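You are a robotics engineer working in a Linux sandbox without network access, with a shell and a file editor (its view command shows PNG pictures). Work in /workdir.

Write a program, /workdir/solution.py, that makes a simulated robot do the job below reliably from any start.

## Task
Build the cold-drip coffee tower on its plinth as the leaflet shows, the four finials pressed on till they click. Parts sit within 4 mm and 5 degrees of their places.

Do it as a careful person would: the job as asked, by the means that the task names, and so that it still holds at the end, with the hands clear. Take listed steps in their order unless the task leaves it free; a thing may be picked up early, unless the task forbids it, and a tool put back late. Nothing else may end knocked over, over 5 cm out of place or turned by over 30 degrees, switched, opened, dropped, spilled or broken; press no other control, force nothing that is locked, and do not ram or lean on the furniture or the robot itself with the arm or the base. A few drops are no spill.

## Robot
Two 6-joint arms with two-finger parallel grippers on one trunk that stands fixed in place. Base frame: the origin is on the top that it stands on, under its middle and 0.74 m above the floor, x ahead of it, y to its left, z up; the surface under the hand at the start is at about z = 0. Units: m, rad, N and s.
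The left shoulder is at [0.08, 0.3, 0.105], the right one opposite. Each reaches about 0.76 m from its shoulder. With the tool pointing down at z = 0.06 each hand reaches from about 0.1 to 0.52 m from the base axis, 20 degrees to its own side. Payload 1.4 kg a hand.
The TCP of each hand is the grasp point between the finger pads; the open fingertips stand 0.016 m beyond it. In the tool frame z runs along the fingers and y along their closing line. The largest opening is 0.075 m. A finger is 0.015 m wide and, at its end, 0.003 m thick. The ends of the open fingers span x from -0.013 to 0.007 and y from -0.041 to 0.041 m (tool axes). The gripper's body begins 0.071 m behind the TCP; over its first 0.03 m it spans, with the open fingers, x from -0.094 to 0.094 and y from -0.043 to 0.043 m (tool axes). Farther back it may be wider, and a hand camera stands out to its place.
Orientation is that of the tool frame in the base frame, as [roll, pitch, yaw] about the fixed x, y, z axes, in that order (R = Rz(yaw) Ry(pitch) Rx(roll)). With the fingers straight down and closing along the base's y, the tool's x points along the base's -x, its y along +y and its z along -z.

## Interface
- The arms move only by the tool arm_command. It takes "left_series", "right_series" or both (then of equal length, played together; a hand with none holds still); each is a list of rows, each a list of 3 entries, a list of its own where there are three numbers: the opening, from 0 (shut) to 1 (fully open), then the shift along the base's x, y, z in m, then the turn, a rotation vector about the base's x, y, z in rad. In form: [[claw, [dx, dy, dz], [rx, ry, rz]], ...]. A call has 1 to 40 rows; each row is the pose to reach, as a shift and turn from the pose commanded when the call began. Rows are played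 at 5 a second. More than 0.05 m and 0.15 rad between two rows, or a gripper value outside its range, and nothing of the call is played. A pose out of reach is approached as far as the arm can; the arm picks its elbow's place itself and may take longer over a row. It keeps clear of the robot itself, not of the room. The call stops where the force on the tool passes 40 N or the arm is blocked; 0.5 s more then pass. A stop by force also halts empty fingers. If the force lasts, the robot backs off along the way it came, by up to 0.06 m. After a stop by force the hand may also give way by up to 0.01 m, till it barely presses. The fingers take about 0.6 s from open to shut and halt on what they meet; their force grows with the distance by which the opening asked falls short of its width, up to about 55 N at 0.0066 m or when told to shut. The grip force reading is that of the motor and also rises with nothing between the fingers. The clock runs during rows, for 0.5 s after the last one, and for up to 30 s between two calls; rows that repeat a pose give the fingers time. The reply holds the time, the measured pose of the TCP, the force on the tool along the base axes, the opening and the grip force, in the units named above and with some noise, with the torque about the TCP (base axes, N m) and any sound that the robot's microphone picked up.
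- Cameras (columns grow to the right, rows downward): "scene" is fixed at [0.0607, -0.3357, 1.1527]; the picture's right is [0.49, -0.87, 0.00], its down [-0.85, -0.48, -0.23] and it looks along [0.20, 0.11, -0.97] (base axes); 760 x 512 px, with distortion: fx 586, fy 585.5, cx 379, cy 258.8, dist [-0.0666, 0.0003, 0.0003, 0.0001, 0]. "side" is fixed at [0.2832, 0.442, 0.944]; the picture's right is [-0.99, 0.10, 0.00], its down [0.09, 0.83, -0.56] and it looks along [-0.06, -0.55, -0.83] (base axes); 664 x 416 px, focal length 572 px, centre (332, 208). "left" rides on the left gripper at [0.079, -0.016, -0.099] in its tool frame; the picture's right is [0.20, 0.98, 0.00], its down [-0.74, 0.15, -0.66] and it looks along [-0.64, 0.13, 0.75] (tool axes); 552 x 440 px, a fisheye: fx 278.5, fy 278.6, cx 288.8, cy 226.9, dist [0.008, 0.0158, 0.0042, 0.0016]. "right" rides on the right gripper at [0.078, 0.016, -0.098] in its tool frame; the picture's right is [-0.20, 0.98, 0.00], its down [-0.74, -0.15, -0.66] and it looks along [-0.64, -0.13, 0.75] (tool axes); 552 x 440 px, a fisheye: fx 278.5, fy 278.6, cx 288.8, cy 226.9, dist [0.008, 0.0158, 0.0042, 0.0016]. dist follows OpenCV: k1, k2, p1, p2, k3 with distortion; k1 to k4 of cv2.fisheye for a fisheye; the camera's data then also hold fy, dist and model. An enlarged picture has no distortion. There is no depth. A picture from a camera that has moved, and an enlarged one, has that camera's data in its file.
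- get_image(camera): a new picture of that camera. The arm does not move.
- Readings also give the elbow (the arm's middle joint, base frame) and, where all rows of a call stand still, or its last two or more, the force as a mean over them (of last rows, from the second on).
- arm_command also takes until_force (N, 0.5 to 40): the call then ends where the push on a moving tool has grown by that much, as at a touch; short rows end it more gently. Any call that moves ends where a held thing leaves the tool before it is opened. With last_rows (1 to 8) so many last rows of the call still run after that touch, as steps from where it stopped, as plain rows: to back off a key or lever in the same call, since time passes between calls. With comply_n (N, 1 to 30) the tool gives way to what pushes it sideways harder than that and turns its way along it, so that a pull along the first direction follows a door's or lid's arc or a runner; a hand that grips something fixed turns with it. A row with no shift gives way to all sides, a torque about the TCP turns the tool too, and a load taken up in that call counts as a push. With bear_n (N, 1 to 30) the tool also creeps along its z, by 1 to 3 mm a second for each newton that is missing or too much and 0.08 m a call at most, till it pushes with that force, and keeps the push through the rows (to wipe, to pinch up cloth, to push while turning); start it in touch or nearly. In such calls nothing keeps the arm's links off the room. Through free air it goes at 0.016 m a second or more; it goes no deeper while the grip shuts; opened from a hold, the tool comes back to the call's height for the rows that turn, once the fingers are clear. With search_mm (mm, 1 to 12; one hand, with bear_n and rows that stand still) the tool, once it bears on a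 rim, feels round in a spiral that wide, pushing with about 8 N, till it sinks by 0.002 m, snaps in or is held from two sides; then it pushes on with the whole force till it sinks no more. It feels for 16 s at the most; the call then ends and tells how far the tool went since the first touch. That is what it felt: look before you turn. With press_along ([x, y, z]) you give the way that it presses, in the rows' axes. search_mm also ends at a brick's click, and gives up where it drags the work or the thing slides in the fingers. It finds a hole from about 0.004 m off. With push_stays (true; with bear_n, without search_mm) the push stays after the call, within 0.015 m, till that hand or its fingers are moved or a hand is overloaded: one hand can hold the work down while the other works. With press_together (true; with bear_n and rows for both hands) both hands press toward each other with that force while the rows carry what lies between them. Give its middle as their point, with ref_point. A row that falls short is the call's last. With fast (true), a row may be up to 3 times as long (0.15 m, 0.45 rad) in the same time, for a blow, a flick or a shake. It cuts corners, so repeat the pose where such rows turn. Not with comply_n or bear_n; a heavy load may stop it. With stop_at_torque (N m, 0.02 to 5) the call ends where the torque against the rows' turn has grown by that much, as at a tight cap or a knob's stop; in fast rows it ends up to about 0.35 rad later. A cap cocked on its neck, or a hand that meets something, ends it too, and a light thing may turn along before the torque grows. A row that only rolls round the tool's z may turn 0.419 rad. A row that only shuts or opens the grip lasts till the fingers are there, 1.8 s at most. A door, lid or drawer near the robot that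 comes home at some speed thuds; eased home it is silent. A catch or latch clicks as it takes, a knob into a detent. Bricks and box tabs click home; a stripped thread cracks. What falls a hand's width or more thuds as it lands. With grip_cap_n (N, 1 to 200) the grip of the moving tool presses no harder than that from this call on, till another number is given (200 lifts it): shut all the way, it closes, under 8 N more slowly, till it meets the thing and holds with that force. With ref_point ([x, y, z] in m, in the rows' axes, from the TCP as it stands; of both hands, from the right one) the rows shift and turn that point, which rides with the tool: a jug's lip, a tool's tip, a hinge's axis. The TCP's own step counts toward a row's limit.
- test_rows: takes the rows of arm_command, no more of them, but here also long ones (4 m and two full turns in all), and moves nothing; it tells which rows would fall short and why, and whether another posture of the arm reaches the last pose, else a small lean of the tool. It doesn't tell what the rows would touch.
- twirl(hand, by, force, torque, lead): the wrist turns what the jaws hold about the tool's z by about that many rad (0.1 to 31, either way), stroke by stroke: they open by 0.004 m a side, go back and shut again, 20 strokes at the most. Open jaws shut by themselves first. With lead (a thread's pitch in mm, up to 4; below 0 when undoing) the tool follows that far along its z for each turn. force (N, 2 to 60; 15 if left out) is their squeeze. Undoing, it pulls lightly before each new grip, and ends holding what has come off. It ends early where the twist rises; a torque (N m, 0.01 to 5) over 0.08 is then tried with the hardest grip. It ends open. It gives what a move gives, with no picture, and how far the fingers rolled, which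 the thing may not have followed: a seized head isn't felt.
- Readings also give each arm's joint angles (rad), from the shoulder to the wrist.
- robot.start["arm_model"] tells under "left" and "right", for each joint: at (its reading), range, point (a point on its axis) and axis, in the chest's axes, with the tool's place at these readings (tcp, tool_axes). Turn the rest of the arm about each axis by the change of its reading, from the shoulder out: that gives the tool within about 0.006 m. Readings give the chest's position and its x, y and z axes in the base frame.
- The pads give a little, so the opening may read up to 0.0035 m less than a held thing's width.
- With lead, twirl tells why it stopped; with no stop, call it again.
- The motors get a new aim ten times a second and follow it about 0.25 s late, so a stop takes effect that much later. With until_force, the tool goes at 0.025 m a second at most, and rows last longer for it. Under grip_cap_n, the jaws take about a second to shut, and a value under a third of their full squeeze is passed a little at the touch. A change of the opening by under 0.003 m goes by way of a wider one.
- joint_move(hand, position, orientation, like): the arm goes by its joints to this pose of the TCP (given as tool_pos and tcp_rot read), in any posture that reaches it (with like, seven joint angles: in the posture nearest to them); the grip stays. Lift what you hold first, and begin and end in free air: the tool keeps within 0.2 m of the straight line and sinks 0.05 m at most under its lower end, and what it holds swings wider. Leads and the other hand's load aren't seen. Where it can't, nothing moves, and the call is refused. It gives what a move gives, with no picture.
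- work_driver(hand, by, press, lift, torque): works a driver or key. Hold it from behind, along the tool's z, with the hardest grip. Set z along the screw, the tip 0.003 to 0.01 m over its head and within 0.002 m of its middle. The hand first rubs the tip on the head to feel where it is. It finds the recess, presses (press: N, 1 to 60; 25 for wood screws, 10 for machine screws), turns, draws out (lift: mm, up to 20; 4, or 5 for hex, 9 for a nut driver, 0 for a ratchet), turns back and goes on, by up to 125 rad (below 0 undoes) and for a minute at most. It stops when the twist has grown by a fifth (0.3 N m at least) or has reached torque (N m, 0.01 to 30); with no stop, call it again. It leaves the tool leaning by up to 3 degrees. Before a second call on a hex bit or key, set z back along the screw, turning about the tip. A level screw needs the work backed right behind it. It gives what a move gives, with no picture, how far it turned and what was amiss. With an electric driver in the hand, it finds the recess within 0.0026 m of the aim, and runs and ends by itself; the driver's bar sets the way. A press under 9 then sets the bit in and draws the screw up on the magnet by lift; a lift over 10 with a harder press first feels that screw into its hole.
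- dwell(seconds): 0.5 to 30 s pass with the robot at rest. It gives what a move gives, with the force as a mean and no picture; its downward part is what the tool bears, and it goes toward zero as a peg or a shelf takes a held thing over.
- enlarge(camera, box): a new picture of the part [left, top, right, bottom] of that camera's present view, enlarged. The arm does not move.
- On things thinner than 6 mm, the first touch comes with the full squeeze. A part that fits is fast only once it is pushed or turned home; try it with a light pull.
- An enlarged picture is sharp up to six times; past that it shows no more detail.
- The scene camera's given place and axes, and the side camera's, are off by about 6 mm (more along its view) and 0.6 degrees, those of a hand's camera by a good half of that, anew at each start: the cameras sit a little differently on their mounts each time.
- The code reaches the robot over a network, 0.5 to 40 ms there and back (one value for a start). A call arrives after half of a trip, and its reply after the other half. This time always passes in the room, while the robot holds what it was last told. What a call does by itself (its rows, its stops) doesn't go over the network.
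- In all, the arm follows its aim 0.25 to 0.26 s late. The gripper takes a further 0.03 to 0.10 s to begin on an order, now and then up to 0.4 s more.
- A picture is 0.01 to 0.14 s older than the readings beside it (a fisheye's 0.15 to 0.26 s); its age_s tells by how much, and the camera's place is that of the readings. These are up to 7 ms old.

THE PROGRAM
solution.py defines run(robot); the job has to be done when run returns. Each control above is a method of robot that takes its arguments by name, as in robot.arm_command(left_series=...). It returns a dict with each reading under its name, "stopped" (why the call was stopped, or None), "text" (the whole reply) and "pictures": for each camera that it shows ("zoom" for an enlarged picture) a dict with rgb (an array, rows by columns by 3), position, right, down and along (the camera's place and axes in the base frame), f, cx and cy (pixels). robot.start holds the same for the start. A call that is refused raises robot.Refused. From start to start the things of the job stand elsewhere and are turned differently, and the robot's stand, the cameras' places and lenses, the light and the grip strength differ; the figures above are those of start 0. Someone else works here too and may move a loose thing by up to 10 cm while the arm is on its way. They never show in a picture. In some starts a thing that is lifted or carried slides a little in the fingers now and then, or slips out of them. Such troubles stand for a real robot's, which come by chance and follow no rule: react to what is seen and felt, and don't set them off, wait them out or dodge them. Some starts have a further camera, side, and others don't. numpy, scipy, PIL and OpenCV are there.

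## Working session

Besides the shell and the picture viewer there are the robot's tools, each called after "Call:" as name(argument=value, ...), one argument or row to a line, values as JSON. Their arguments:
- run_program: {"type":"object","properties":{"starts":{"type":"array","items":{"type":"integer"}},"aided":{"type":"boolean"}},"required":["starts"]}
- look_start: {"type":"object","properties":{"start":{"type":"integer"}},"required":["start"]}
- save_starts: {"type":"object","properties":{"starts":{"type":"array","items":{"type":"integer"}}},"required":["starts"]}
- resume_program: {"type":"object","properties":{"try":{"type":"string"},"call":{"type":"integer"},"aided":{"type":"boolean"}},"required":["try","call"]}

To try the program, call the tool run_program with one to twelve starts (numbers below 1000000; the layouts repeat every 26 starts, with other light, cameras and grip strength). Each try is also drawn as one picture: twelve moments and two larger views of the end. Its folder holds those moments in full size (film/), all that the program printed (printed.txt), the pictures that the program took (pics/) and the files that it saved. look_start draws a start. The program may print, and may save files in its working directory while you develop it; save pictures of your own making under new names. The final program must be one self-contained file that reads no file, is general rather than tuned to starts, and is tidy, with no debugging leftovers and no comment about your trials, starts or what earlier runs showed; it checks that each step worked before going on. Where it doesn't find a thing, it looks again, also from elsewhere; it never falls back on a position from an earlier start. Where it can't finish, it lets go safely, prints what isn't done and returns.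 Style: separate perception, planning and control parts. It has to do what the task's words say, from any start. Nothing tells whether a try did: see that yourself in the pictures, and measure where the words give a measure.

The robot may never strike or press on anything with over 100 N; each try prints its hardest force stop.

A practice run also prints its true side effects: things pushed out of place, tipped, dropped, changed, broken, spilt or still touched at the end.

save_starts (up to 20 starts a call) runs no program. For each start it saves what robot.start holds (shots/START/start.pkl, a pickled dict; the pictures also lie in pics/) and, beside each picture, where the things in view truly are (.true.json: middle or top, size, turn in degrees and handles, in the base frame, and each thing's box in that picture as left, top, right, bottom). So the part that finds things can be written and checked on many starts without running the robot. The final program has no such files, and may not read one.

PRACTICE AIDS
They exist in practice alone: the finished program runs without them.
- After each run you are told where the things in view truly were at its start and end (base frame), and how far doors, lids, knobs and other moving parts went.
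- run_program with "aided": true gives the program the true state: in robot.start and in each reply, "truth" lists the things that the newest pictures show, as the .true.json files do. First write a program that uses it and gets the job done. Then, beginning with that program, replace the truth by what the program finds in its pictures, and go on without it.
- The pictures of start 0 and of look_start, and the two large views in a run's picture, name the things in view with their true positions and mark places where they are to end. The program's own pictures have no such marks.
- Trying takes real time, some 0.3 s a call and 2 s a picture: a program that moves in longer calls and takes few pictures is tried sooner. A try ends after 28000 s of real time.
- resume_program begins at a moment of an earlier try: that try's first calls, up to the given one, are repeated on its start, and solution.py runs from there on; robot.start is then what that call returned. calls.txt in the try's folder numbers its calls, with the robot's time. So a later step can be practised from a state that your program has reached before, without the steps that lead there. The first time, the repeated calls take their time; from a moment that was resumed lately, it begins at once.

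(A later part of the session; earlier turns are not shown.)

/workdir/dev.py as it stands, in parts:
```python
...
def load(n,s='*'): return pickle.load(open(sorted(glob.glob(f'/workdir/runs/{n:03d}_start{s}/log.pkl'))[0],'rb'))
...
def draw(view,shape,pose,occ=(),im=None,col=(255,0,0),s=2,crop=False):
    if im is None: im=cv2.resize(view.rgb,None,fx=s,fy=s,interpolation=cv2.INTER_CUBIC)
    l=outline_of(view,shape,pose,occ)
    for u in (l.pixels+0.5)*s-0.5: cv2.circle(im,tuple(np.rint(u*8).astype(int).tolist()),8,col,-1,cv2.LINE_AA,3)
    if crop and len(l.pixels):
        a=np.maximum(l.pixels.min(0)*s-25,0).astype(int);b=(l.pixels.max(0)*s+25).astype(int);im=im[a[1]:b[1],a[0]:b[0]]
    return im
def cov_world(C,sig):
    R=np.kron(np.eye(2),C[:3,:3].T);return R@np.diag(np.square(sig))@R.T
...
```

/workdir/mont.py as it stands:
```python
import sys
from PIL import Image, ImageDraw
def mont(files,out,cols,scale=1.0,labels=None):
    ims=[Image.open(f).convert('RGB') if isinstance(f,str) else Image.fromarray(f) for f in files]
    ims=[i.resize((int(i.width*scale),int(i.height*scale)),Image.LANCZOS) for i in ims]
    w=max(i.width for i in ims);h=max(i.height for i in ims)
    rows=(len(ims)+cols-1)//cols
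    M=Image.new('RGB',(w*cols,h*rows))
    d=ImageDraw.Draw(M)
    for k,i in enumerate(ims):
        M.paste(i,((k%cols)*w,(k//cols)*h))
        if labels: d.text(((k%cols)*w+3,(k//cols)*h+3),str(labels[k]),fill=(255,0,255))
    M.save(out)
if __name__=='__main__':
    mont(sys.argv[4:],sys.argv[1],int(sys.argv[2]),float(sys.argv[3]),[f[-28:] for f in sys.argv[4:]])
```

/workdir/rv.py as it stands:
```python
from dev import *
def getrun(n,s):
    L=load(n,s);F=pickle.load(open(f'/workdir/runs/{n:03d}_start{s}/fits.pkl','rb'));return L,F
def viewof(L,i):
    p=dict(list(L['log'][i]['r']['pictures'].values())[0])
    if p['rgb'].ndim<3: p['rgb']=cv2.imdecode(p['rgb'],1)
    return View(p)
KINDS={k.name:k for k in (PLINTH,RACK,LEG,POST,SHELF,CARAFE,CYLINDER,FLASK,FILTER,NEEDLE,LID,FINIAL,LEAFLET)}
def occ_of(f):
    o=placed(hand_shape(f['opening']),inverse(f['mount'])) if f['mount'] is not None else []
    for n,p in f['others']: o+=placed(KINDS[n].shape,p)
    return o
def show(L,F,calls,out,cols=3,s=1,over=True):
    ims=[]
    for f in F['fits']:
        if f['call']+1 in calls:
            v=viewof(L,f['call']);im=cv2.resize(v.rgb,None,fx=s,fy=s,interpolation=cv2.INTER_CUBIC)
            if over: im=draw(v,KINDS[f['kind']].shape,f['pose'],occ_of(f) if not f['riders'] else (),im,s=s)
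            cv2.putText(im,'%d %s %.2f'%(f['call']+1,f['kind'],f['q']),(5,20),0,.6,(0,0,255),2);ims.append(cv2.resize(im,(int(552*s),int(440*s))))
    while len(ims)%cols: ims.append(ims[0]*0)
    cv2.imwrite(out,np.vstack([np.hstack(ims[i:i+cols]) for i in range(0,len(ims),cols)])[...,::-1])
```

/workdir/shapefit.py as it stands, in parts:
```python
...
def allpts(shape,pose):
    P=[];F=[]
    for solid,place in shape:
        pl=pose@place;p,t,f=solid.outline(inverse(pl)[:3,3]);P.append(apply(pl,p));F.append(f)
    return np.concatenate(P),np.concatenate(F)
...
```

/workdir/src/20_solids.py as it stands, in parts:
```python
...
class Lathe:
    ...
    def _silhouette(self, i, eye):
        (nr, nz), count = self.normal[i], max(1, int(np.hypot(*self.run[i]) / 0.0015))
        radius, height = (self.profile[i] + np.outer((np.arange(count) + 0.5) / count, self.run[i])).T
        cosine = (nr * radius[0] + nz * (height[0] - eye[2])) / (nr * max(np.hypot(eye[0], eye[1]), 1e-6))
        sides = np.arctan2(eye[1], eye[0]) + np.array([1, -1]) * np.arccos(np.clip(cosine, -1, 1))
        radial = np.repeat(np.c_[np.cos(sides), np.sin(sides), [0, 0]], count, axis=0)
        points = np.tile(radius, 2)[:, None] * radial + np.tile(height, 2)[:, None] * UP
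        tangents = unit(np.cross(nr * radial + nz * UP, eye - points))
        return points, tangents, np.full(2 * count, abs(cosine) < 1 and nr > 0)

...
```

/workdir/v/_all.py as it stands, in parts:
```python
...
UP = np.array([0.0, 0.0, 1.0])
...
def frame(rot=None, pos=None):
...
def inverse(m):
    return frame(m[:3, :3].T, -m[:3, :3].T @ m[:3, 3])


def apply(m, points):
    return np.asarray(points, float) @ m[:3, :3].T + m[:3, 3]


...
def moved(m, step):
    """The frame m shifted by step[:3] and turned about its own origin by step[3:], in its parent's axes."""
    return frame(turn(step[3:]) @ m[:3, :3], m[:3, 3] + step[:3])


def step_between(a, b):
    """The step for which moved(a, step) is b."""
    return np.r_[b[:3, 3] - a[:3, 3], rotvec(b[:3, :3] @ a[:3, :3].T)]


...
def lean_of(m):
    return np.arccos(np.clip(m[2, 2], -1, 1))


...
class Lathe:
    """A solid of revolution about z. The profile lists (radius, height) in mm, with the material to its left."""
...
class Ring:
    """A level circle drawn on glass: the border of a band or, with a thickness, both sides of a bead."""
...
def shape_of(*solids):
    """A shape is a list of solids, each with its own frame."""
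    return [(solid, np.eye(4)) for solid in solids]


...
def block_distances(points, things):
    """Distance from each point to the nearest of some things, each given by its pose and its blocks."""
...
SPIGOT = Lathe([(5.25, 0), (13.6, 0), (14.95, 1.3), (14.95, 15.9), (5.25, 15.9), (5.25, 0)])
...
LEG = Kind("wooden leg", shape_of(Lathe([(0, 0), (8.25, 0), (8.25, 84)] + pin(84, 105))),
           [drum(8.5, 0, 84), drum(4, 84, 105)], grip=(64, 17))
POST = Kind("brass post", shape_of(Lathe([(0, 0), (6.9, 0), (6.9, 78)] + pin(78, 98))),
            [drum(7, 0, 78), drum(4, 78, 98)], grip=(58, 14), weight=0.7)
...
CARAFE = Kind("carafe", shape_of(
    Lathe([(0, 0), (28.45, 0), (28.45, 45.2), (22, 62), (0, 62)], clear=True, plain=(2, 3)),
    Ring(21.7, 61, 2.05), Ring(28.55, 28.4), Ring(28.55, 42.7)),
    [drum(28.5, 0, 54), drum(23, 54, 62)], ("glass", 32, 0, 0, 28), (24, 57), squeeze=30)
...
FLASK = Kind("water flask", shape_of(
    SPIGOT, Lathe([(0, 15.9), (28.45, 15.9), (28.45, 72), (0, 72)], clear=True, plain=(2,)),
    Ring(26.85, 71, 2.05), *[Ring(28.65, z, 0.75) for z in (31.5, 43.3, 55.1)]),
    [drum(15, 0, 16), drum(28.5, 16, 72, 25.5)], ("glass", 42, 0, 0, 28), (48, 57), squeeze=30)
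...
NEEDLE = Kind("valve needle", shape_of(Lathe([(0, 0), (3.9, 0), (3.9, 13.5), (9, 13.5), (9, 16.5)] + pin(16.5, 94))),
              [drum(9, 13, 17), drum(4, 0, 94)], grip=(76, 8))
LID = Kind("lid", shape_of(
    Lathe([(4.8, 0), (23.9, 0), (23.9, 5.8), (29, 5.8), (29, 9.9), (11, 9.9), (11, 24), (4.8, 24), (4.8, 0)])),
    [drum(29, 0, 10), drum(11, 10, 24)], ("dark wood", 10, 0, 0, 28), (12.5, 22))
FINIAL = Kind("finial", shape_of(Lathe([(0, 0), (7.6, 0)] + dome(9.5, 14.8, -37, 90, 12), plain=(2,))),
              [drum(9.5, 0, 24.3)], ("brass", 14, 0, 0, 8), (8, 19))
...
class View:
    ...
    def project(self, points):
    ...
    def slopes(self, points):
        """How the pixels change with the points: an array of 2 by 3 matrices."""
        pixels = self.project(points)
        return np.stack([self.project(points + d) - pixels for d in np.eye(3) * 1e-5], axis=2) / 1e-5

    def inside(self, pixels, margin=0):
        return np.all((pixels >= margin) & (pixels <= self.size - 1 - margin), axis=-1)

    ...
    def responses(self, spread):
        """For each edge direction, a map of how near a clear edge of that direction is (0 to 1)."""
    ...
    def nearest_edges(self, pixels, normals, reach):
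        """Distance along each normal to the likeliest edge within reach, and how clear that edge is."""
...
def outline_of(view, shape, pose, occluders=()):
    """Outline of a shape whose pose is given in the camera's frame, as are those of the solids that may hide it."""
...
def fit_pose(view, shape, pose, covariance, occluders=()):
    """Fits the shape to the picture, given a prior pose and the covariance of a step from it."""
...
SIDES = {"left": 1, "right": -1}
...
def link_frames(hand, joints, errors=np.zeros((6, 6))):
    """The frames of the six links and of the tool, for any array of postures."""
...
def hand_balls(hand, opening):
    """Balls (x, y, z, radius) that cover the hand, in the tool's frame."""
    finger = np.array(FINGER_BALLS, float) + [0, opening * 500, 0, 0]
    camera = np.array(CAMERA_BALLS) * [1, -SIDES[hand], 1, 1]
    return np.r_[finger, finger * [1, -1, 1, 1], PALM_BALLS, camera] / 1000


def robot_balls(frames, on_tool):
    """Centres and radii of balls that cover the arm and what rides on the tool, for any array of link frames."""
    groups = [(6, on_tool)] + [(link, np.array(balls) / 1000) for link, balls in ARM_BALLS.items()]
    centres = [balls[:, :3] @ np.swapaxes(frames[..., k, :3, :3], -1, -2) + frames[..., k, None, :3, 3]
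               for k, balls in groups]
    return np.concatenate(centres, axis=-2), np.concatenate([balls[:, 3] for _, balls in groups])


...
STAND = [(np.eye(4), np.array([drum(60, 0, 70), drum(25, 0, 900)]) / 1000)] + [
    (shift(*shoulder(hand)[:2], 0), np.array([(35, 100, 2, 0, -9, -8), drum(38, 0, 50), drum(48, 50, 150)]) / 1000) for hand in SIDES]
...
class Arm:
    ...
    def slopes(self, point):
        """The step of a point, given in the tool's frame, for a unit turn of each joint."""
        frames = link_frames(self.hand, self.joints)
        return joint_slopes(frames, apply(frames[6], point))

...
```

```bash
cd /workdir; cat > i4.py <<'E'
from dev import *
import collections,re
P=pickle.load(open('runs/013_start2/probe.pkl','rb'))
print(collections.Counter(re.sub(r'[-\d.]+','#',t)[:170] for *_,t in P).most_common(6))
J=np.array([p[0] for p in P]);db=np.array([p[1] for p in P]);dt=np.array([p[2] for p in P]);bad=np.array(['body' in p[3] for p in P]);ok=np.array(['every row' in p[3] for p in P])
F=link_frames('right',J);balls=hand_balls('right',.075);c,rad=robot_balls(F,balls);n=len(balls)
up=(c[:,:n]-F[:,1,None,:3,3])@F[:,1,:3,:3];up[...,2]-=np.clip(up[...,2],0,.264);du=(np.linalg.norm(up,axis=2)-.045-rad[:n]).min(1)
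def hist(name,d,m):
    print(name,[(int(a*1000),int((bad&m&(d>=a)&(d<a+.01)).sum()),int((ok&m&(d>=a)&(d<a+.01)).sum())) for a in np.arange(-.01,.09,.01)])
hist('base',db,np.arange(len(P))<260);hist('upper',du,np.arange(len(P))<260);hist('trunk',dt,(db>.05)&(du>.05))
for i in np.flatnonzero(bad)[:400:6]: print(J[i].round(2),(np.array([db[i],du[i],dt[i]])*1000).round(),F[i,6,:3,3].round(3),re.findall(r'short by [\d.]+',P[i][3]))
for j in ([-0.58,-0.39,2.3,1.4,-0.06,0.45],[2.094,-0.414,2.354,1.243,-.1,-.913]):
    f=link_frames('right',np.array([j]));c,rad=robot_balls(f,balls);d=block_distances(c[0,:n],STAND[2:])-rad[:n];print(d.min(),balls[d.argmin()],c[0,d.argmin()])
E
python3 i4.py
```

```text
[('every row is in reach', 323), ("right hand would fall short: row # (row #: the arm would meet the robot's body; short by # m and # rad; no clear posture reaches the last pose from here; it does with the", 68), ('right hand would fall short: row # (row #: joint # at its end (# is at the shoulder); short by # m and # rad; another posture of the arm reaches the last pose)', 43), ("right hand would fall short: row # (row #: the arm would meet the robot's body; short by # m and # rad; no clear posture reaches the last pose from here)", 17), ('right hand would fall short: row # (row #: joint # at its end (# is at the shoulder); short by # m and # rad; no clear posture reaches the last pose from here; it does wi', 12), ("right hand would fall short: row # (row #: the arm would meet the robot's body; short by # m and # rad; another posture of the arm reaches the last pose)", 11)]
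base [(-10, 8, 2), (0, 16, 5), (10, 7, 15), (19, 1, 27), (30, 1, 22), (40, 0, 37), (49, 0, 38), (60, 0, 26), (70, 0, 0), (80, 0, 0)]
upper [(-10, 12, 6), (0, 9, 16), (10, 1, 25), (19, 2, 27), (30, 0, 31), (40, 0, 36), (49, 0, 20), (60, 0, 8), (70, 0, 2), (80, 0, 0)]
trunk [(-10, 3, 3), (0, 4, 5), (10, 8, 15), (19, 5, 12), (30, 5, 21), (40, 6, 10), (49, 0, 13), (60, 0, 13), (70, 3, 12), (80, 2, 13)]
[ 0.28 -0.89  2.76  0.95  0.4  -0.49] [ -1.  -1. 239.] [ 0.178 -0.353  0.035] ['short by 0.033']
[ 0.08 -0.84  2.8   0.65 -0.41  0.29] [  8.   9. 161.] [ 0.202 -0.211  0.032] ['short by 0.036']
[-0.16 -0.77  2.72  0.54 -0.    0.14] [  7.  -1. 217.] [ 0.257 -0.326  0.044] ['short by 0.056']
[ 0.04 -0.65  2.4   1.31  0.01  1.01] [  1.  -7. 172.] [ 0.166 -0.26   0.087] ['short by 0.013']
[ 0.28 -0.82  2.84  0.39  0.47  0.22] [ 15.  24. 218.] [ 0.265 -0.31   0.037] ['short by 0.077']
[ 0.25 -0.82  2.62  1.18 -0.56  0.87] [ 10.  -0. 122.] [ 0.11  -0.167  0.088] ['short by 0.03']
[ 1.02  0.32  2.31  1.27 -0.38 -0.7 ] [32.  7. 49.] [ 0.074 -0.208  0.021] ['short by 0.032']
[ 1.98  0.38  1.44  0.7  -0.24  1.24] [354. 221.   3.] [-0.208  0.118  0.154] ['short by 0.237']
[ 1.72 -0.35  2.53  0.89  0.12 -0.89] [53. 42.  1.] [ 0.09  -0.14   0.026] ['short by 0.024']
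[ 2.   -0.05  1.9   0.54  0.03 -1.68] [268. 218.  11.] [-0.074  0.107  0.187] ['short by 0.168']
[ 1.95 -0.8   2.85  0.46 -0.61 -1.  ] [38. 37. 40.] [-0.072 -0.145  0.028] ['short by 0.098']
[ 2.03  0.    1.74  1.14 -0.27  0.99] [202. 181.  16.] [-0.148 -0.061  0.163] ['short by 0.073']
[ 2.05 -0.25  1.78  1.1  -0.68 -0.95] [163. 152.  23.] [-0.14  -0.083  0.221] ['short by 0.004']
[ 2.08  0.4   2.05  1.48 -0.62 -0.36] [78. 10. 14.] [-0.082 -0.218  0.072] ['short by 0.096']
[ 2.23  0.07  1.75  0.61 -0.41 -1.75] [297. 223.  72.] [-0.243  0.043  0.188] ['short by 0.089']
[ 2.11  0.21  2.35  1.41 -0.39 -0.77] [20.  0. 24.] [-0.001 -0.265  0.053] ['short by 0.052']
0.017849590957164763 [ 0.005  -0.0388  0.014   0.002 ] [ 0.1152 -0.3395  0.0833]
0.030362723827362062 [-0.005   0.0515 -0.05    0.014 ] [ 0.0037 -0.2268  0.1274]
```

```bash
cd /workdir
cat shapefit.py h3.py; cat dev.py | head -50
```

```text
from dev import *
def allpts(shape,pose):
    P=[];F=[]
    for solid,place in shape:
        pl=pose@place;p,t,f=solid.outline(inverse(pl)[:3,3]);P.append(apply(pl,p));F.append(f)
    return np.concatenate(P),np.concatenate(F)
def shapefit(make,par,free,views,iters=(5,4,3,2,2,1.5),sig=None,occ=None):
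    """views: list of [view,pose]; par dict"""
    from scipy.spatial import cKDTree
    par={k:v+1.37e-3*(i+1)/len(par) for i,(k,v) in enumerate(par.items())};p0=dict(par)
    for reach in iters:
        n=len(free);H=np.eye(n)/4.0;g=np.array([p0[k]-par[k] for k in free])/4.0;sh=make(par);shs=[make({**par,k:par[k]+1e-4}) for k in free];back=[]
        for vi,(v,pose) in enumerate(views):
            v.responses(1);line=outline_of(v,sh,pose,occ[vi] if occ else ());A,F=allpts(sh,pose);idx=cKDTree(A).query(line.points)[1]
            sl=np.einsum('ni,nij->nj',line.normals,v.slopes(line.points))
            Js=np.array([np.sum(sl*(allpts(s,pose)[0][idx]-A[idx]),1)/1e-4 for s in shs]).T
            Jp=np.einsum('ni,nij->nj',line.normals,line.motion);gaps,clear=v.nearest_edges(line.pixels,line.normals,reach)
            w=clear*np.clip(1-(gaps/reach/1.3)**2,0,1)**2
            Hp=Jp.T@(w[:,None]*Jp)+np.diag([1e4]*3+[1e2]*3);B=Jp.T@(w[:,None]*Js);gp=Jp.T@(w*gaps)
            H+=Js.T@(w[:,None]*Js)-B.T@np.linalg.solve(Hp,B);g+=Js.T@(w*gaps)-B.T@np.linalg.solve(Hp,gp);back.append((Hp,B,gp))
        d=np.linalg.solve(H,g)
        for k,x in zip(free,d): par[k]+=x
        for vw,(Hp,B,gp) in zip(views,back): vw[1]=moved(vw[1],np.linalg.solve(Hp,gp-B@d))
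    sd=np.sqrt(np.diag(np.linalg.inv(H)))
    print(' '.join(f'{k}={par[k]:.2f}({s:.2f})' for k,s in zip(free,sd)))
    return par
from rv import *
from shapefit import shapefit
R=[getrun(10,s) for s in (1,3)]
def views(kind,n=24,cond=lambda f:True):
    out=[(L,f) for L,F in R for f in F['fits'] if f['kind']==kind and f['q']>.6 and f['cam'] in SIDES and not f['riders'] and f['n']>100 and cond(f)]
    out=out[::max(1,len(out)//n)]
    print(kind,len(out))
    return [[viewof(L,f['call']),f['pose']] for L,f in out],[occ_of(f) for L,f in out]
which=sys.argv[1:]
if 'plinth' in which:
    V,O=views('plinth',30)
    def make(p):
        return shape_of(Slab(p['L'],p['W'],p['b']-.05,p['b']),Lathe([(p['ri'],18),(p['ro'],18),(p['ro'],p['rh']),(p['ri'],p['rh']),(p['ri'],18),(p['ro'],18)]),
          *[Lathe([(0,18),(p['pr'],18),(p['pr'],p['pc']),(p['pt'],p['ph']),(0,p['ph'])],(x,y)) for x in(-52,52) for y in(-p['py'],p['py'])])
    par=dict(L=170,W=96,b=17,ri=31,ro=33,rh=24,pr=3.9,pc=27.8,pt=2.8,ph=29,py=18)
    shapefit(make,par,list(par),V,occ=O,iters=(4,3,3,2,2,1.5))
for name,r,h,H in (('wooden leg',8.2,84,105),('brass post',6.75,78,98)):
  if name.split()[1] in which:
    V,O=views(name,30)
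    make=lambda p: shape_of(Lathe([(0,0),(p['r'],0),(p['r'],p['h']),(p['pr'],p['h']),(p['pr'],p['pc']),(p['pt'],H),(0,H)]))
    par=dict(r=r,h=h,pr=3.9,pc=H-1.6,pt=2.4);shapefit(make,par,list(par),V,occ=O,iters=(3,3,2,2,1.5))
if 'shelf' in which:
    V,O=views('shelf',30)
    make=lambda p: shape_of(Slab(p['L'],p['W'],p['b'],9.85,p['c'],[(0,0,p['R'])]+[(x,y*p['py']/18,p['r']) for x,y in PINS]))
    par=dict(L=131.7,W=57.8,b=.15,c=8.3,R=15.5,r=4.6,py=18);shapefit(make,par,list(par),V,occ=O,iters=(3,3,2,2,1.5))
if 'glass' in which:
    V,O=views('carafe')
    make=lambda p: shape_of(Lathe([(0,0),(p['r'],0),(p['r'],p['s']),(22,62),(0,62)],clear=True,plain=(2,3)),Ring(p['rr'],61,p['t']),Ring(p['r']+.1,p['a']),Ring(p['r']+.1,p['b']))
    par=dict(r=28.4,s=44.6,rr=21.5,t=2.25,a=28,b=42.1);shapefit(make,par,list(par),V,occ=O,iters=(3,3,2,2,1.5))
    V,O=views('coffee cylinder')
    make=lambda p: shape_of(Lathe([(p['i'],0),(p['sp'],0),(p['sp'],p['h']),(p['i'],p['h']),(p['i'],0)]),Lathe([(0,p['h']),(p['r'],p['h']),(p['r'],66),(0,66)],clear=True,plain=(2,)),Ring(p['rr'],64.9,p['t']),Ring(p['r']+.1,p['a'],.7))
    par=dict(i=5.3,sp=15,h=14.6,r=24,rr=22.7,t=2.2,a=48.2);shapefit(make,par,list(par),V,occ=O,iters=(3,3,2,2,1.5))
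    V,O=views('drip filter')
    make=lambda p: shape_of(Lathe([(0,0),(p['r'],0),(p['r'],p['h']),(p['s'],p['h']),(p['s'],p['k']),(p['kr'],p['k']),(p['kr'],58.5),(4.5,60),(0,60)]))
    par=dict(r=19.6,h=6.3,s=3,k=46,kr=6);shapefit(make,par,list(par),V,occ=O,iters=(3,3,2,2,1.5))
if 'glass2' in which:
    V,O=views('coffee cylinder')
    make=lambda p: shape_of(Lathe([(p['i'],0),(p['c'],0),(p['sp'],p['ch']),(p['sp'],p['h']),(p['i'],p['h']),(p['i'],0)]),Lathe([(0,p['g']),(23.95,p['g']),(23.95,66),(0,66)],clear=True,plain=(2,)),Ring(p['rr'],65,p['t']),Ring(p['ar'],p['a'],.7))
    par=dict(i=5.3,c=13,ch=2,sp=15,h=16,g=16,rr=22.7,t=2.1,a=49,ar=24.1)
    for v in V: v[1]=v[1]@shift(0,0,-.0012)
    shapefit(make,par,list(par),V,occ=O,iters=(5,4,3,3,2,2,1.5))
    ims=[draw(v,make(par),P,o,s=1) for (v,P),o in zip(V,O)]
    V,O=views('drip filter')
    make=lambda p: shape_of(Lathe([(0,0),(p['c'],0),(19.45,p['ch']),(19.45,p['h']),(p['s'],p['h']),(p['s'],p['k']),(p['kr'],p['k']),(p['kr'],p['kc']),(p['kt'],60),(0,60)]))
    par=dict(c=17.5,ch=2,h=8,s=3,k=46.5,kr=6,kc=58.5,kt=4.5)
    for v in V: v[1]=v[1]@shift(0,0,-.0015)
    shapefit(make,par,list(par),V,occ=O,iters=(5,4,3,3,2,2,1.5))
if 'plinth2' in which:
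    V,O=views('plinth',30)
    for b in (0,1.5,4,8,18.4):
        sh=shape_of(Slab(169.9,95.9,b,18.5),Lathe([(31.1,20),(33,20),(33,25.9),(31.1,25.9),(31.1,20),(33,20)]),*[Lathe([(0,20),(3.9,20),(3.9,29.5),(2.75,31),(0,31)],at) for at in PINS])
        fs=[fit_pose(v,sh,P@shift(0,0,-.002),np.eye(6)*1e-7+np.diag([0,0,0,1,1,1])*1e-5,o) for (v,P),o in zip(V,O)]
        print(b,np.mean([f.quality for f in fs]),np.mean([f.quality*len(f.points) for f in fs]))
import glob,pickle,sys,time,os,json
os.environ.setdefault('OMP_NUM_THREADS','1')
_src=''.join(open(f).read()+'\n\n' for f in sorted(glob.glob('/workdir/src/*.py')))
_src+=open('/workdir/rec.py').read()
open('/workdir/v/_all.py','w').write(_src)
exec(compile(_src,'/workdir/v/_all.py','exec'))
from mont import mont
import xlib as xl
np.set_printoptions(precision=4,suppress=True,linewidth=200)
def load(n,s='*'): return pickle.load(open(sorted(glob.glob(f'/workdir/runs/{n:03d}_start{s}/log.pkl'))[0],'rb'))
def pics(L,pre=''):
    return [(l['tag'],list(l['r']['pictures'].values())[0],l) for l in L['log'] if l['tag'] and l['tag'].startswith(pre) and l['r'].get('pictures')]
def draw(view,shape,pose,occ=(),im=None,col=(255,0,0),s=2,crop=False):
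    if im is None: im=cv2.resize(view.rgb,None,fx=s,fy=s,interpolation=cv2.INTER_CUBIC)
    l=outline_of(view,shape,pose,occ)
    for u in (l.pixels+0.5)*s-0.5: cv2.circle(im,tuple(np.rint(u*8).astype(int).tolist()),8,col,-1,cv2.LINE_AA,3)
    if crop and len(l.pixels):
        a=np.maximum(l.pixels.min(0)*s-25,0).astype(int);b=(l.pixels.max(0)*s+25).astype(int);im=im[a[1]:b[1],a[0]:b[0]]
    return im
def cov_world(C,sig):
    R=np.kron(np.eye(2),C[:3,:3].T);return R@np.diag(np.square(sig))@R.T
def truth(s):
    T={}
    for f in glob.glob(f'/workdir/shots/{s}/pics/*.true.json'):
        for t in json.load(open(f))['things']: T[(t['name'],tuple(t['centre']))]=t
    return list(T.values())
def start(s): return pickle.load(open(f'/workdir/shots/{s}/start.pkl','rb'))
def rack_of(T):
    n=[t for t in T if t['name']=='valve needle'][0];R=rot_z(np.radians(n['yaw']));return frame(R,np.r_[n['centre'][:2],0]-R@[.105,0,0])
SURV=[(8,0),(8,3),(8,9),(9,1),(9,2),(9,5),(9,7),(9,10),(9,12)]
KN={'wooden leg':LEG,'brass post':POST,'tower shelf':SHELF,'carafe':CARAFE,'narrow coffee cylinder':CYLINDER,'wide water flask':FLASK,'drip filter':FILTER,'valve needle':NEEDLE,'flask lid':LID}
def tpose(t): return frame(rot_z(np.radians(t['yaw'])),[*t['centre'][:2],t['foot_top_z'][0]])
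class FakeSurvey:
    def __init__(s,r,n): s.L=load(r,n);s.start=s.L['start'];s.n=0
    def get_image(s,camera): return {'pictures':{camera:pics(s.L,'scene 1.7' if camera=='scene' else 'side')[0][1]}}
    def enlarge(s,camera,box):
        s.n+=1;c=np.array(box).reshape(2,2).mean(0);T=pics(s.L,'tile')
        t,p,l=min(T,key=lambda x:np.abs((np.array(x[2]['args']['box']).reshape(2,2).mean(0)-c)/[111,75]).max())
        tb=np.array(l['args']['box']).reshape(2,2);k=760/222;b=(np.array(box).reshape(2,2)-tb[0])*k
        if np.abs((tb.mean(0)-c)/[111,75]).max()>.8: return {'pictures':{'zoom':pics(s.L,'scene 1.7')[0][1]}}
        b=np.clip(b,0,[760,511]).astype(int);return {'pictures':{'zoom':{**p,'rgb':p['rgb'][b[0,1]:b[1,1],b[0,0]:b[1,0]],'cx':p['cx']-b[0,0],'cy':p['cy']-b[0,1]}}}
```

```bash
cd /workdir; python3 - <<'E'
from rv import *
L,F=getrun(12,1)
want=[('finial',700),('finial',765),('water flask',912),('water flask',955),('valve needle',964),('valve needle',972),('valve needle',995),('lid',1006),('lid',1012),('lid',1035),('carafe',151),('wooden leg',278)]
calls=[]
for k,c in want:
    f=min((f for f in F['fits'] if f['kind']==k and f['cam'] in SIDES),key=lambda f:abs(f['call']+1-c));calls.append(f['call']+1)
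show(L,F,calls,'v/a.png',4,.85)
E
```

```text
(no output)
```

View /workdir/v/a.png

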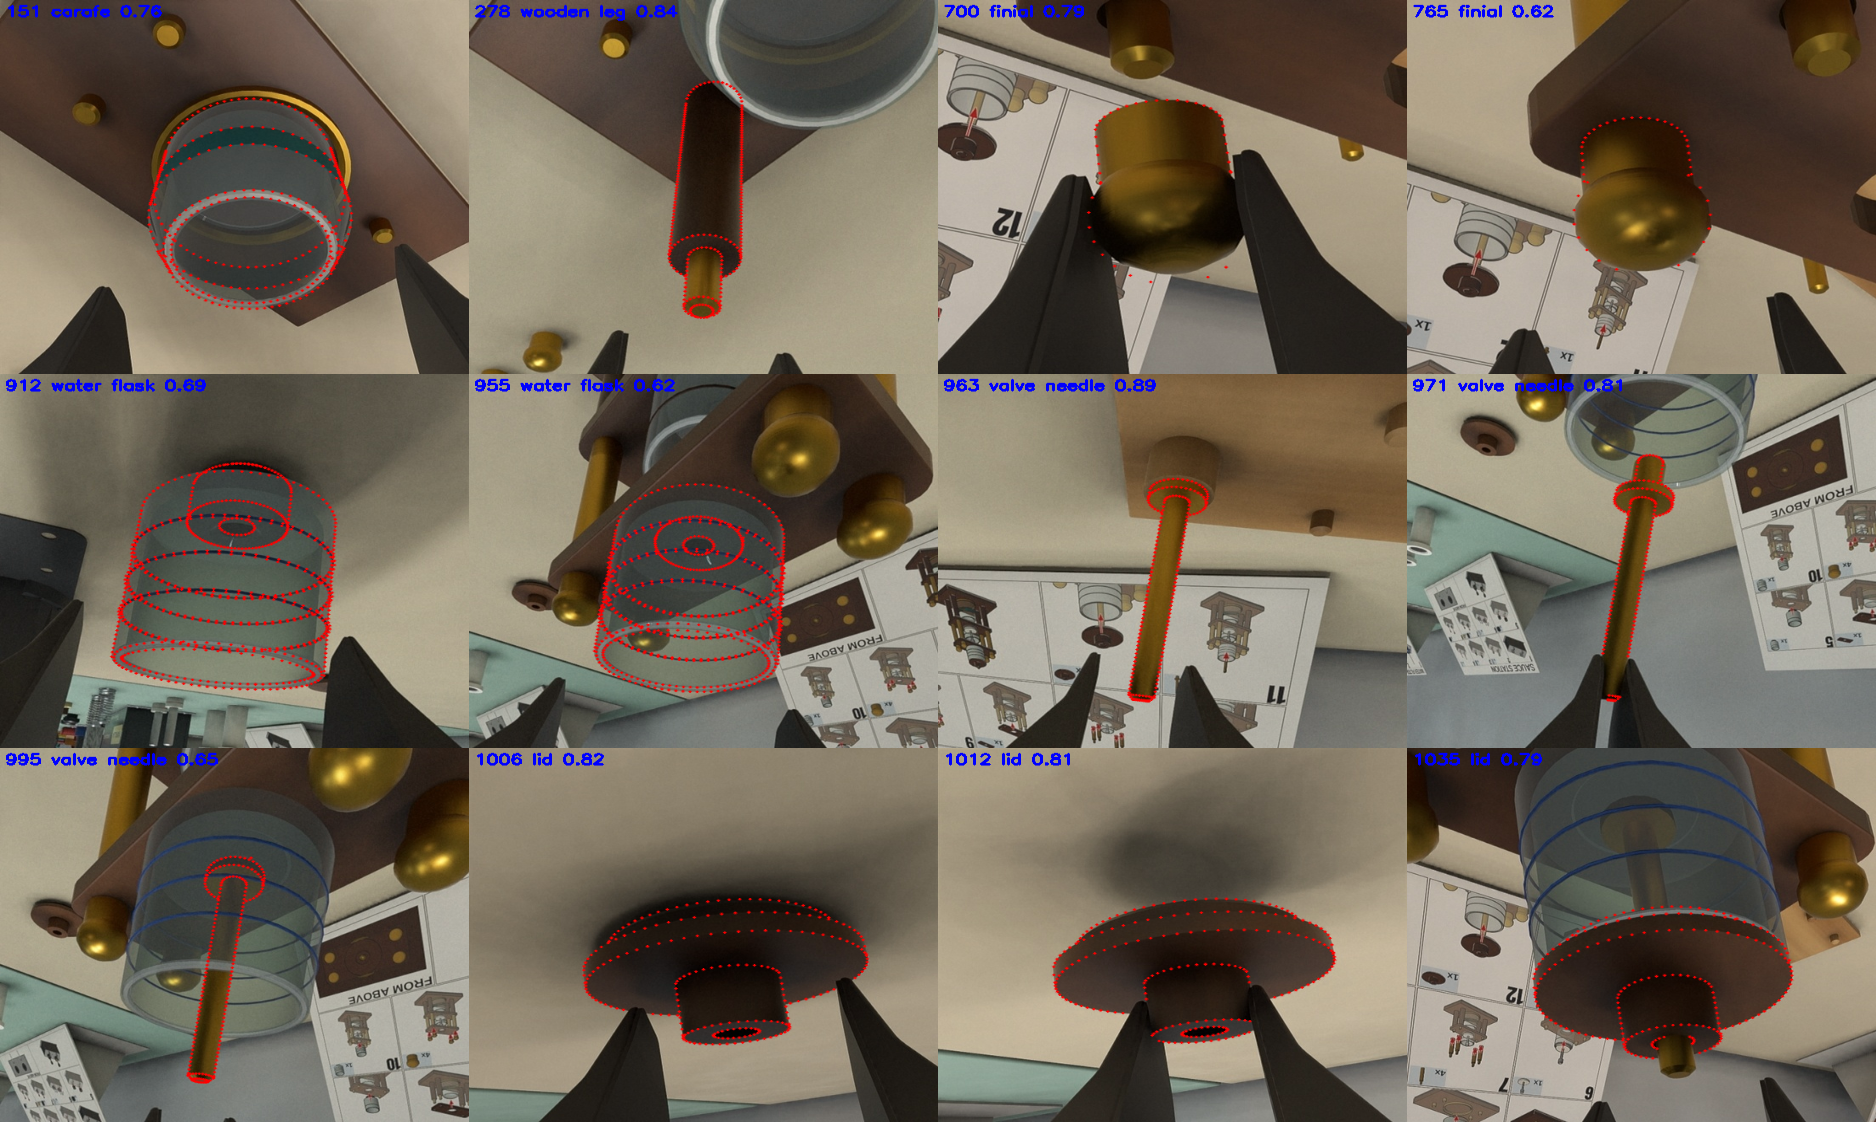

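```bash
cd /workdir; cat > i5.py <<'E'
from rv import *
from shapefit import allpts
from scipy.spatial import cKDTree
def shapefit(make,par,free,V,iters=(3,3,2,2,1.5)):
    par={k:v+1.37e-3*(i+1)/len(par) for i,(k,v) in enumerate(par.items())};p0=dict(par);poses=[x[1] for x in V]
    for reach in iters:
        n=len(free);H=np.eye(n)/4.0;g=np.array([p0[k]-par[k] for k in free])/4.0;sh=make(par);shs=[make({**par,k:par[k]+1e-4}) for k in free];back=[];Q=[]
        for (v,prior,cov,occ),pose in zip(V,poses):
            v.responses(1);line=outline_of(v,sh,pose,occ);A,F=allpts(sh,pose);idx=cKDTree(A).query(line.points)[1]
            sl=np.einsum('ni,nij->nj',line.normals,v.slopes(line.points))
            Js=np.array([np.sum(sl*(allpts(s,pose)[0][idx]-A[idx]),1)/1e-4 for s in shs]).T.clip(-30,30)
            Jp=np.einsum('ni,nij->nj',line.normals,line.motion);gaps,clear=v.nearest_edges(line.pixels,line.normals,reach)
            w=clear*np.clip(1-(gaps/reach/1.3)**2,0,1)**2;w*=min(1,40/max(w.sum(),1));S=np.linalg.inv(cov);Q.append(np.mean((abs(gaps)<1.2)*(clear>.3)))
            Hp=Jp.T@(w[:,None]*Jp)+S;B=Jp.T@(w[:,None]*Js);gp=Jp.T@(w*gaps)-S@step_between(prior,pose)
            H+=Js.T@(w[:,None]*Js)-B.T@np.linalg.solve(Hp,B);g+=Js.T@(w*gaps)-B.T@np.linalg.solve(Hp,gp);back.append((Hp,B,gp))
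        d=np.linalg.solve(H,g)
        for k,x in zip(free,d): par[k]+=x
        poses=[moved(P,np.linalg.solve(Hp,gp-B@d)) for P,(Hp,B,gp) in zip(poses,back)]
    sd=np.sqrt(np.diag(np.linalg.inv(H)))
    print(' '.join(f'{k}={par[k]:.2f}({s:.2f})' for k,s in zip(free,sd)),'q %.2f'%np.mean(Q),'mean off',(np.mean([step_between(x[1],P) for x,P in zip(V,poses)],0)*1000).round(1))
    return par,poses
def views(R,kind,zs,slide,n=30,own=True):
    out=[]
    for L,F in R:
        for f in F['fits']:
            if f['cam'] not in SIDES or f['q']<.55: continue
            C=f['C'];al=f['others']+[(f['kind'],f['prior'])]
            for i,(nm,P) in enumerate(al):
                W=C@P
                if nm!=kind.name or min(abs(W[2,3]-z) for z in zs)>.0025 or lean_of(W)>.03: continue
                if (inverse(f['mount'])@np.eye(4))[:3,3] is not None and np.linalg.norm(apply(f['mount']@P,kind.grip[0]*UP))<.022: continue
                z=min(zs,key=lambda z:abs(W[2,3]-z));W=frame(None,[*W[:2,3],z]);P=inverse(C)@W
                out.append((L,f,P,cov_world(C,[slide,slide,.0006,.004,.004,1e-4]),i))
    np.random.default_rng(0).shuffle(out);V=[]
    for L,f,P,cov,i in out:
        v=viewof(L,f['call']);al=f['others']+[(f['kind'],f['prior'])];occ=occ_of({**f,'others':al[:i]+al[i+1:]})
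        l=outline_of(v,kind.shape,P,occ)
        if len(l.points)>.75*len(outline_of(v,kind.shape,P).points) and len(l.points)>50 and v.inside(v.project(apply(P,[(0,0,0),(0,0,kind.height)])),5).all() and v.focal[0]/P[2,3]>2500:
            ft=fit_pose(v,kind.shape,P,cov*2,occ)
            if ft.quality>.45: V.append((v,P,cov,occ))
        if len(V)>=n: break
    print(kind.name,len(V));return V
def fitall(make,par,V,free=None):
    V2=[]
    for v,P,cov,occ in V:
        V2.append((v,fit_pose(v,make(par),P,cov,occ).pose,cov,occ))
    return shapefit(make,par,free or list(par),[(v,P,c,o) for (v,P,c,o) in V],iters=(5,4,3,2,2,1.5))
if __name__=='__main__':
  R=[getrun(12,s) for s in (0,1,2)];w=sys.argv[1:]
  if 'finial' in w:
    V=views(R,FINIAL,(0,.202),.001,40)
    def make(p):
        lat=np.radians(np.linspace(-np.degrees(np.arccos(p['r']/p['a'])),90,14))
        return shape_of(Lathe([(0,0),(p['r'],0)]+[(p['a']*np.cos(t),p['h']+p['c']*np.sin(t)) for t in lat],plain=(2,)))
    par,poses=fitall(make,dict(r=7.6,a=9.5,h=14.8,c=8.),V)
    ims=[cv2.resize(draw(v,make(par),P,o,s=2,crop=True),(250,250)) for (v,_,_,o),P in zip(V,poses)][:14]
    cv2.imwrite('v/a.png',np.vstack([np.hstack(ims[:7]),np.hstack(ims[7:14])])[...,::-1])
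  if 'carafe' in w:
    V=views(R,CARAFE,(0,.02),.002,36)
    make=lambda p: shape_of(Lathe([(0,p['f']),(p['r'],p['f']),(p['r'],p['s']),(22,62),(0,62)],clear=True,plain=(2,3)),Ring(p['rr'],p['rh'],p['t']),Ring(p['br'],p['a']),Ring(p['br'],p['b']))
    fitall(make,dict(f=0,r=28.45,s=45.2,rr=21.7,rh=61,t=2.05,br=28.55,a=28.4,b=42.7),V)
  for kind,zs,r,h,H in ((LEG,(.02,),8.25,84,105),(POST,(.114,),6.9,78,98)):
    if kind.name.split()[1] in w:
        V=views(R,kind,zs,.0006,30)
        make=lambda p: shape_of(Lathe([(0,p['f']),(p['r'],p['f']),(p['r'],p['h']),(p['pr'],p['h']),(p['pr'],p['H']-1.5),(p['pt'],p['H']),(0,p['H'])]))
        fitall(make,dict(f=0,r=r,h=h,pr=3.9,H=H,pt=2.45),V)
  if 'top' in w:
    V=views(R,FLASK,(0,.186),.001)
    make=lambda p: shape_of(SPIGOT,Lathe([(0,p['g']),(p['r'],p['g']),(p['r'],72),(0,72)],clear=True,plain=(2,)),Ring(p['rr'],p['rh'],p['t']),*[Ring(p['ar'],p[z],p['at']) for z in 'abc'])
    fitall(make,dict(g=15.9,r=28.45,rr=26.85,rh=71,t=2.05,ar=28.65,at=.75,a=31.5,b=43.3,c=55.1),V)
    V=views(R,NEEDLE,(.0098,.1925),.001)
    make=lambda p: shape_of(Lathe([(0,0),(3.9,0),(3.9,p['a']),(p['R'],p['a']),(p['R'],p['b']),(p['r'],p['b']),(p['r'],p['H']-1.5),(p['pt'],p['H']),(0,p['H'])]))
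    fitall(make,dict(a=13.5,R=9,b=16.5,r=3.9,H=94,pt=2.45),V)
    V=views(R,LID,(0,.252),.001)
    make=lambda p: shape_of(Lathe([(p['i'],0),(p['p'],0),(p['p'],p['a']),(p['R'],p['a']),(p['R'],p['b']),(p['k'],p['b']),(p['k'],p['H']),(p['i'],p['H']),(p['i'],0)]))
    fitall(make,dict(i=4.8,p=23.9,a=5.8,R=29,b=9.9,k=11,H=24),V)
E
(python3 i5.py finial top > v/o1.txt 2>&1 &) ; python3 i5.py carafe leg post; sleep 5; cat v/o1.txt
```

```text
carafe 36
f=1.15(0.30) r=28.60(0.05) s=46.11(0.30) rr=21.43(0.04) rh=61.04(0.20) t=2.14(0.02) br=28.70(0.05) a=29.45(0.25) b=43.64(0.23) q 0.84 mean off [-0.1 -0.  -0.   0.7  0.2  0.4]
wooden leg 30
f=0.07(0.22) r=8.42(0.01) h=84.37(0.16) pr=3.95(0.01) H=105.35(0.15) pt=2.45(0.03) q 0.93 mean off [-0.1 -0.  -0.   0.7  0.5  1. ]
brass post 30
f=0.13(0.20) r=6.90(0.01) h=78.14(0.15) pr=3.94(0.02) H=98.03(0.14) pt=2.43(0.04) q 0.90 mean off [-0.   0.   0.1  0.2 -0.4 -1.1]
numpy/_core/fromnumeric.py:3860: RuntimeWarning: Mean of empty slice.
  return _methods._mean(a, axis=axis, dtype=dtype,
numpy/_core/_methods.py:144: RuntimeWarning: invalid value encountered in scalar divide
  ret = ret.dtype.type(ret / rcount)
finial 0
r=7.60(2.00) a=9.50(2.00) h=14.80(2.00) c=8.00(2.00) q nan mean off nan
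Traceback (most recent call last):
  File "/workdir/i5.py", line 57, in <module>
    cv2.imwrite('v/a.png',np.vstack([np.hstack(ims[:7]),np.hstack(ims[7:14])])[...,::-1])
                                     ~~~~~~~~~^^^^^^^^^
ValueError: need at least one array to concatenate
```

```bash
cd /workdir; sed -i 's/len(l.points)>50 and/len(l.points)>30 and/' i5.py; sed -i 's/max(1, int(np.hypot(\*self.run\[i\]) \/ 0.0015))/1 + int(np.hypot(*self.run[i]) \/ 0.0012)/' src/20_solids.py; grep -n "0.0012)" src/20_solids.py; python3 i5.py finial top 2>&1 | tail -12
```

```text
33:        (nr, nz), count = self.normal[i], 1 + int(np.hypot(*self.run[i]) / 0.0012)
finial 40
r=7.79(0.01) a=9.50(0.01) h=15.30(0.03) c=8.66(0.04) q 0.72 mean off [ 0.4  0.3  0.4 -0.1 -0.2 -0.5]
water flask 15
g=16.17(0.12) r=28.54(0.04) rr=27.03(0.05) rh=71.38(0.09) t=1.70(0.05) ar=28.66(0.04) at=0.04(0.02) a=31.77(0.09) b=43.78(0.09) c=55.82(0.09) q 0.65 mean off [-0.   0.   0.1  0.7 -0.2 -0.6]
valve needle 23
a=13.42(0.26) R=8.92(0.03) b=16.34(0.25) r=3.87(0.01) H=93.66(0.16) pt=2.42(0.04) q 0.77 mean off [ 0.  -0.   0.1  0.4 -0.3 -0.8]
lid 6
i=4.81(0.07) p=23.37(0.33) a=5.93(0.25) R=28.99(0.08) b=10.00(0.24) k=10.88(0.04) H=24.08(0.23) q 0.83 mean off [-0.3 -0.  -0.2 -0.8  0.3  1.2]
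```

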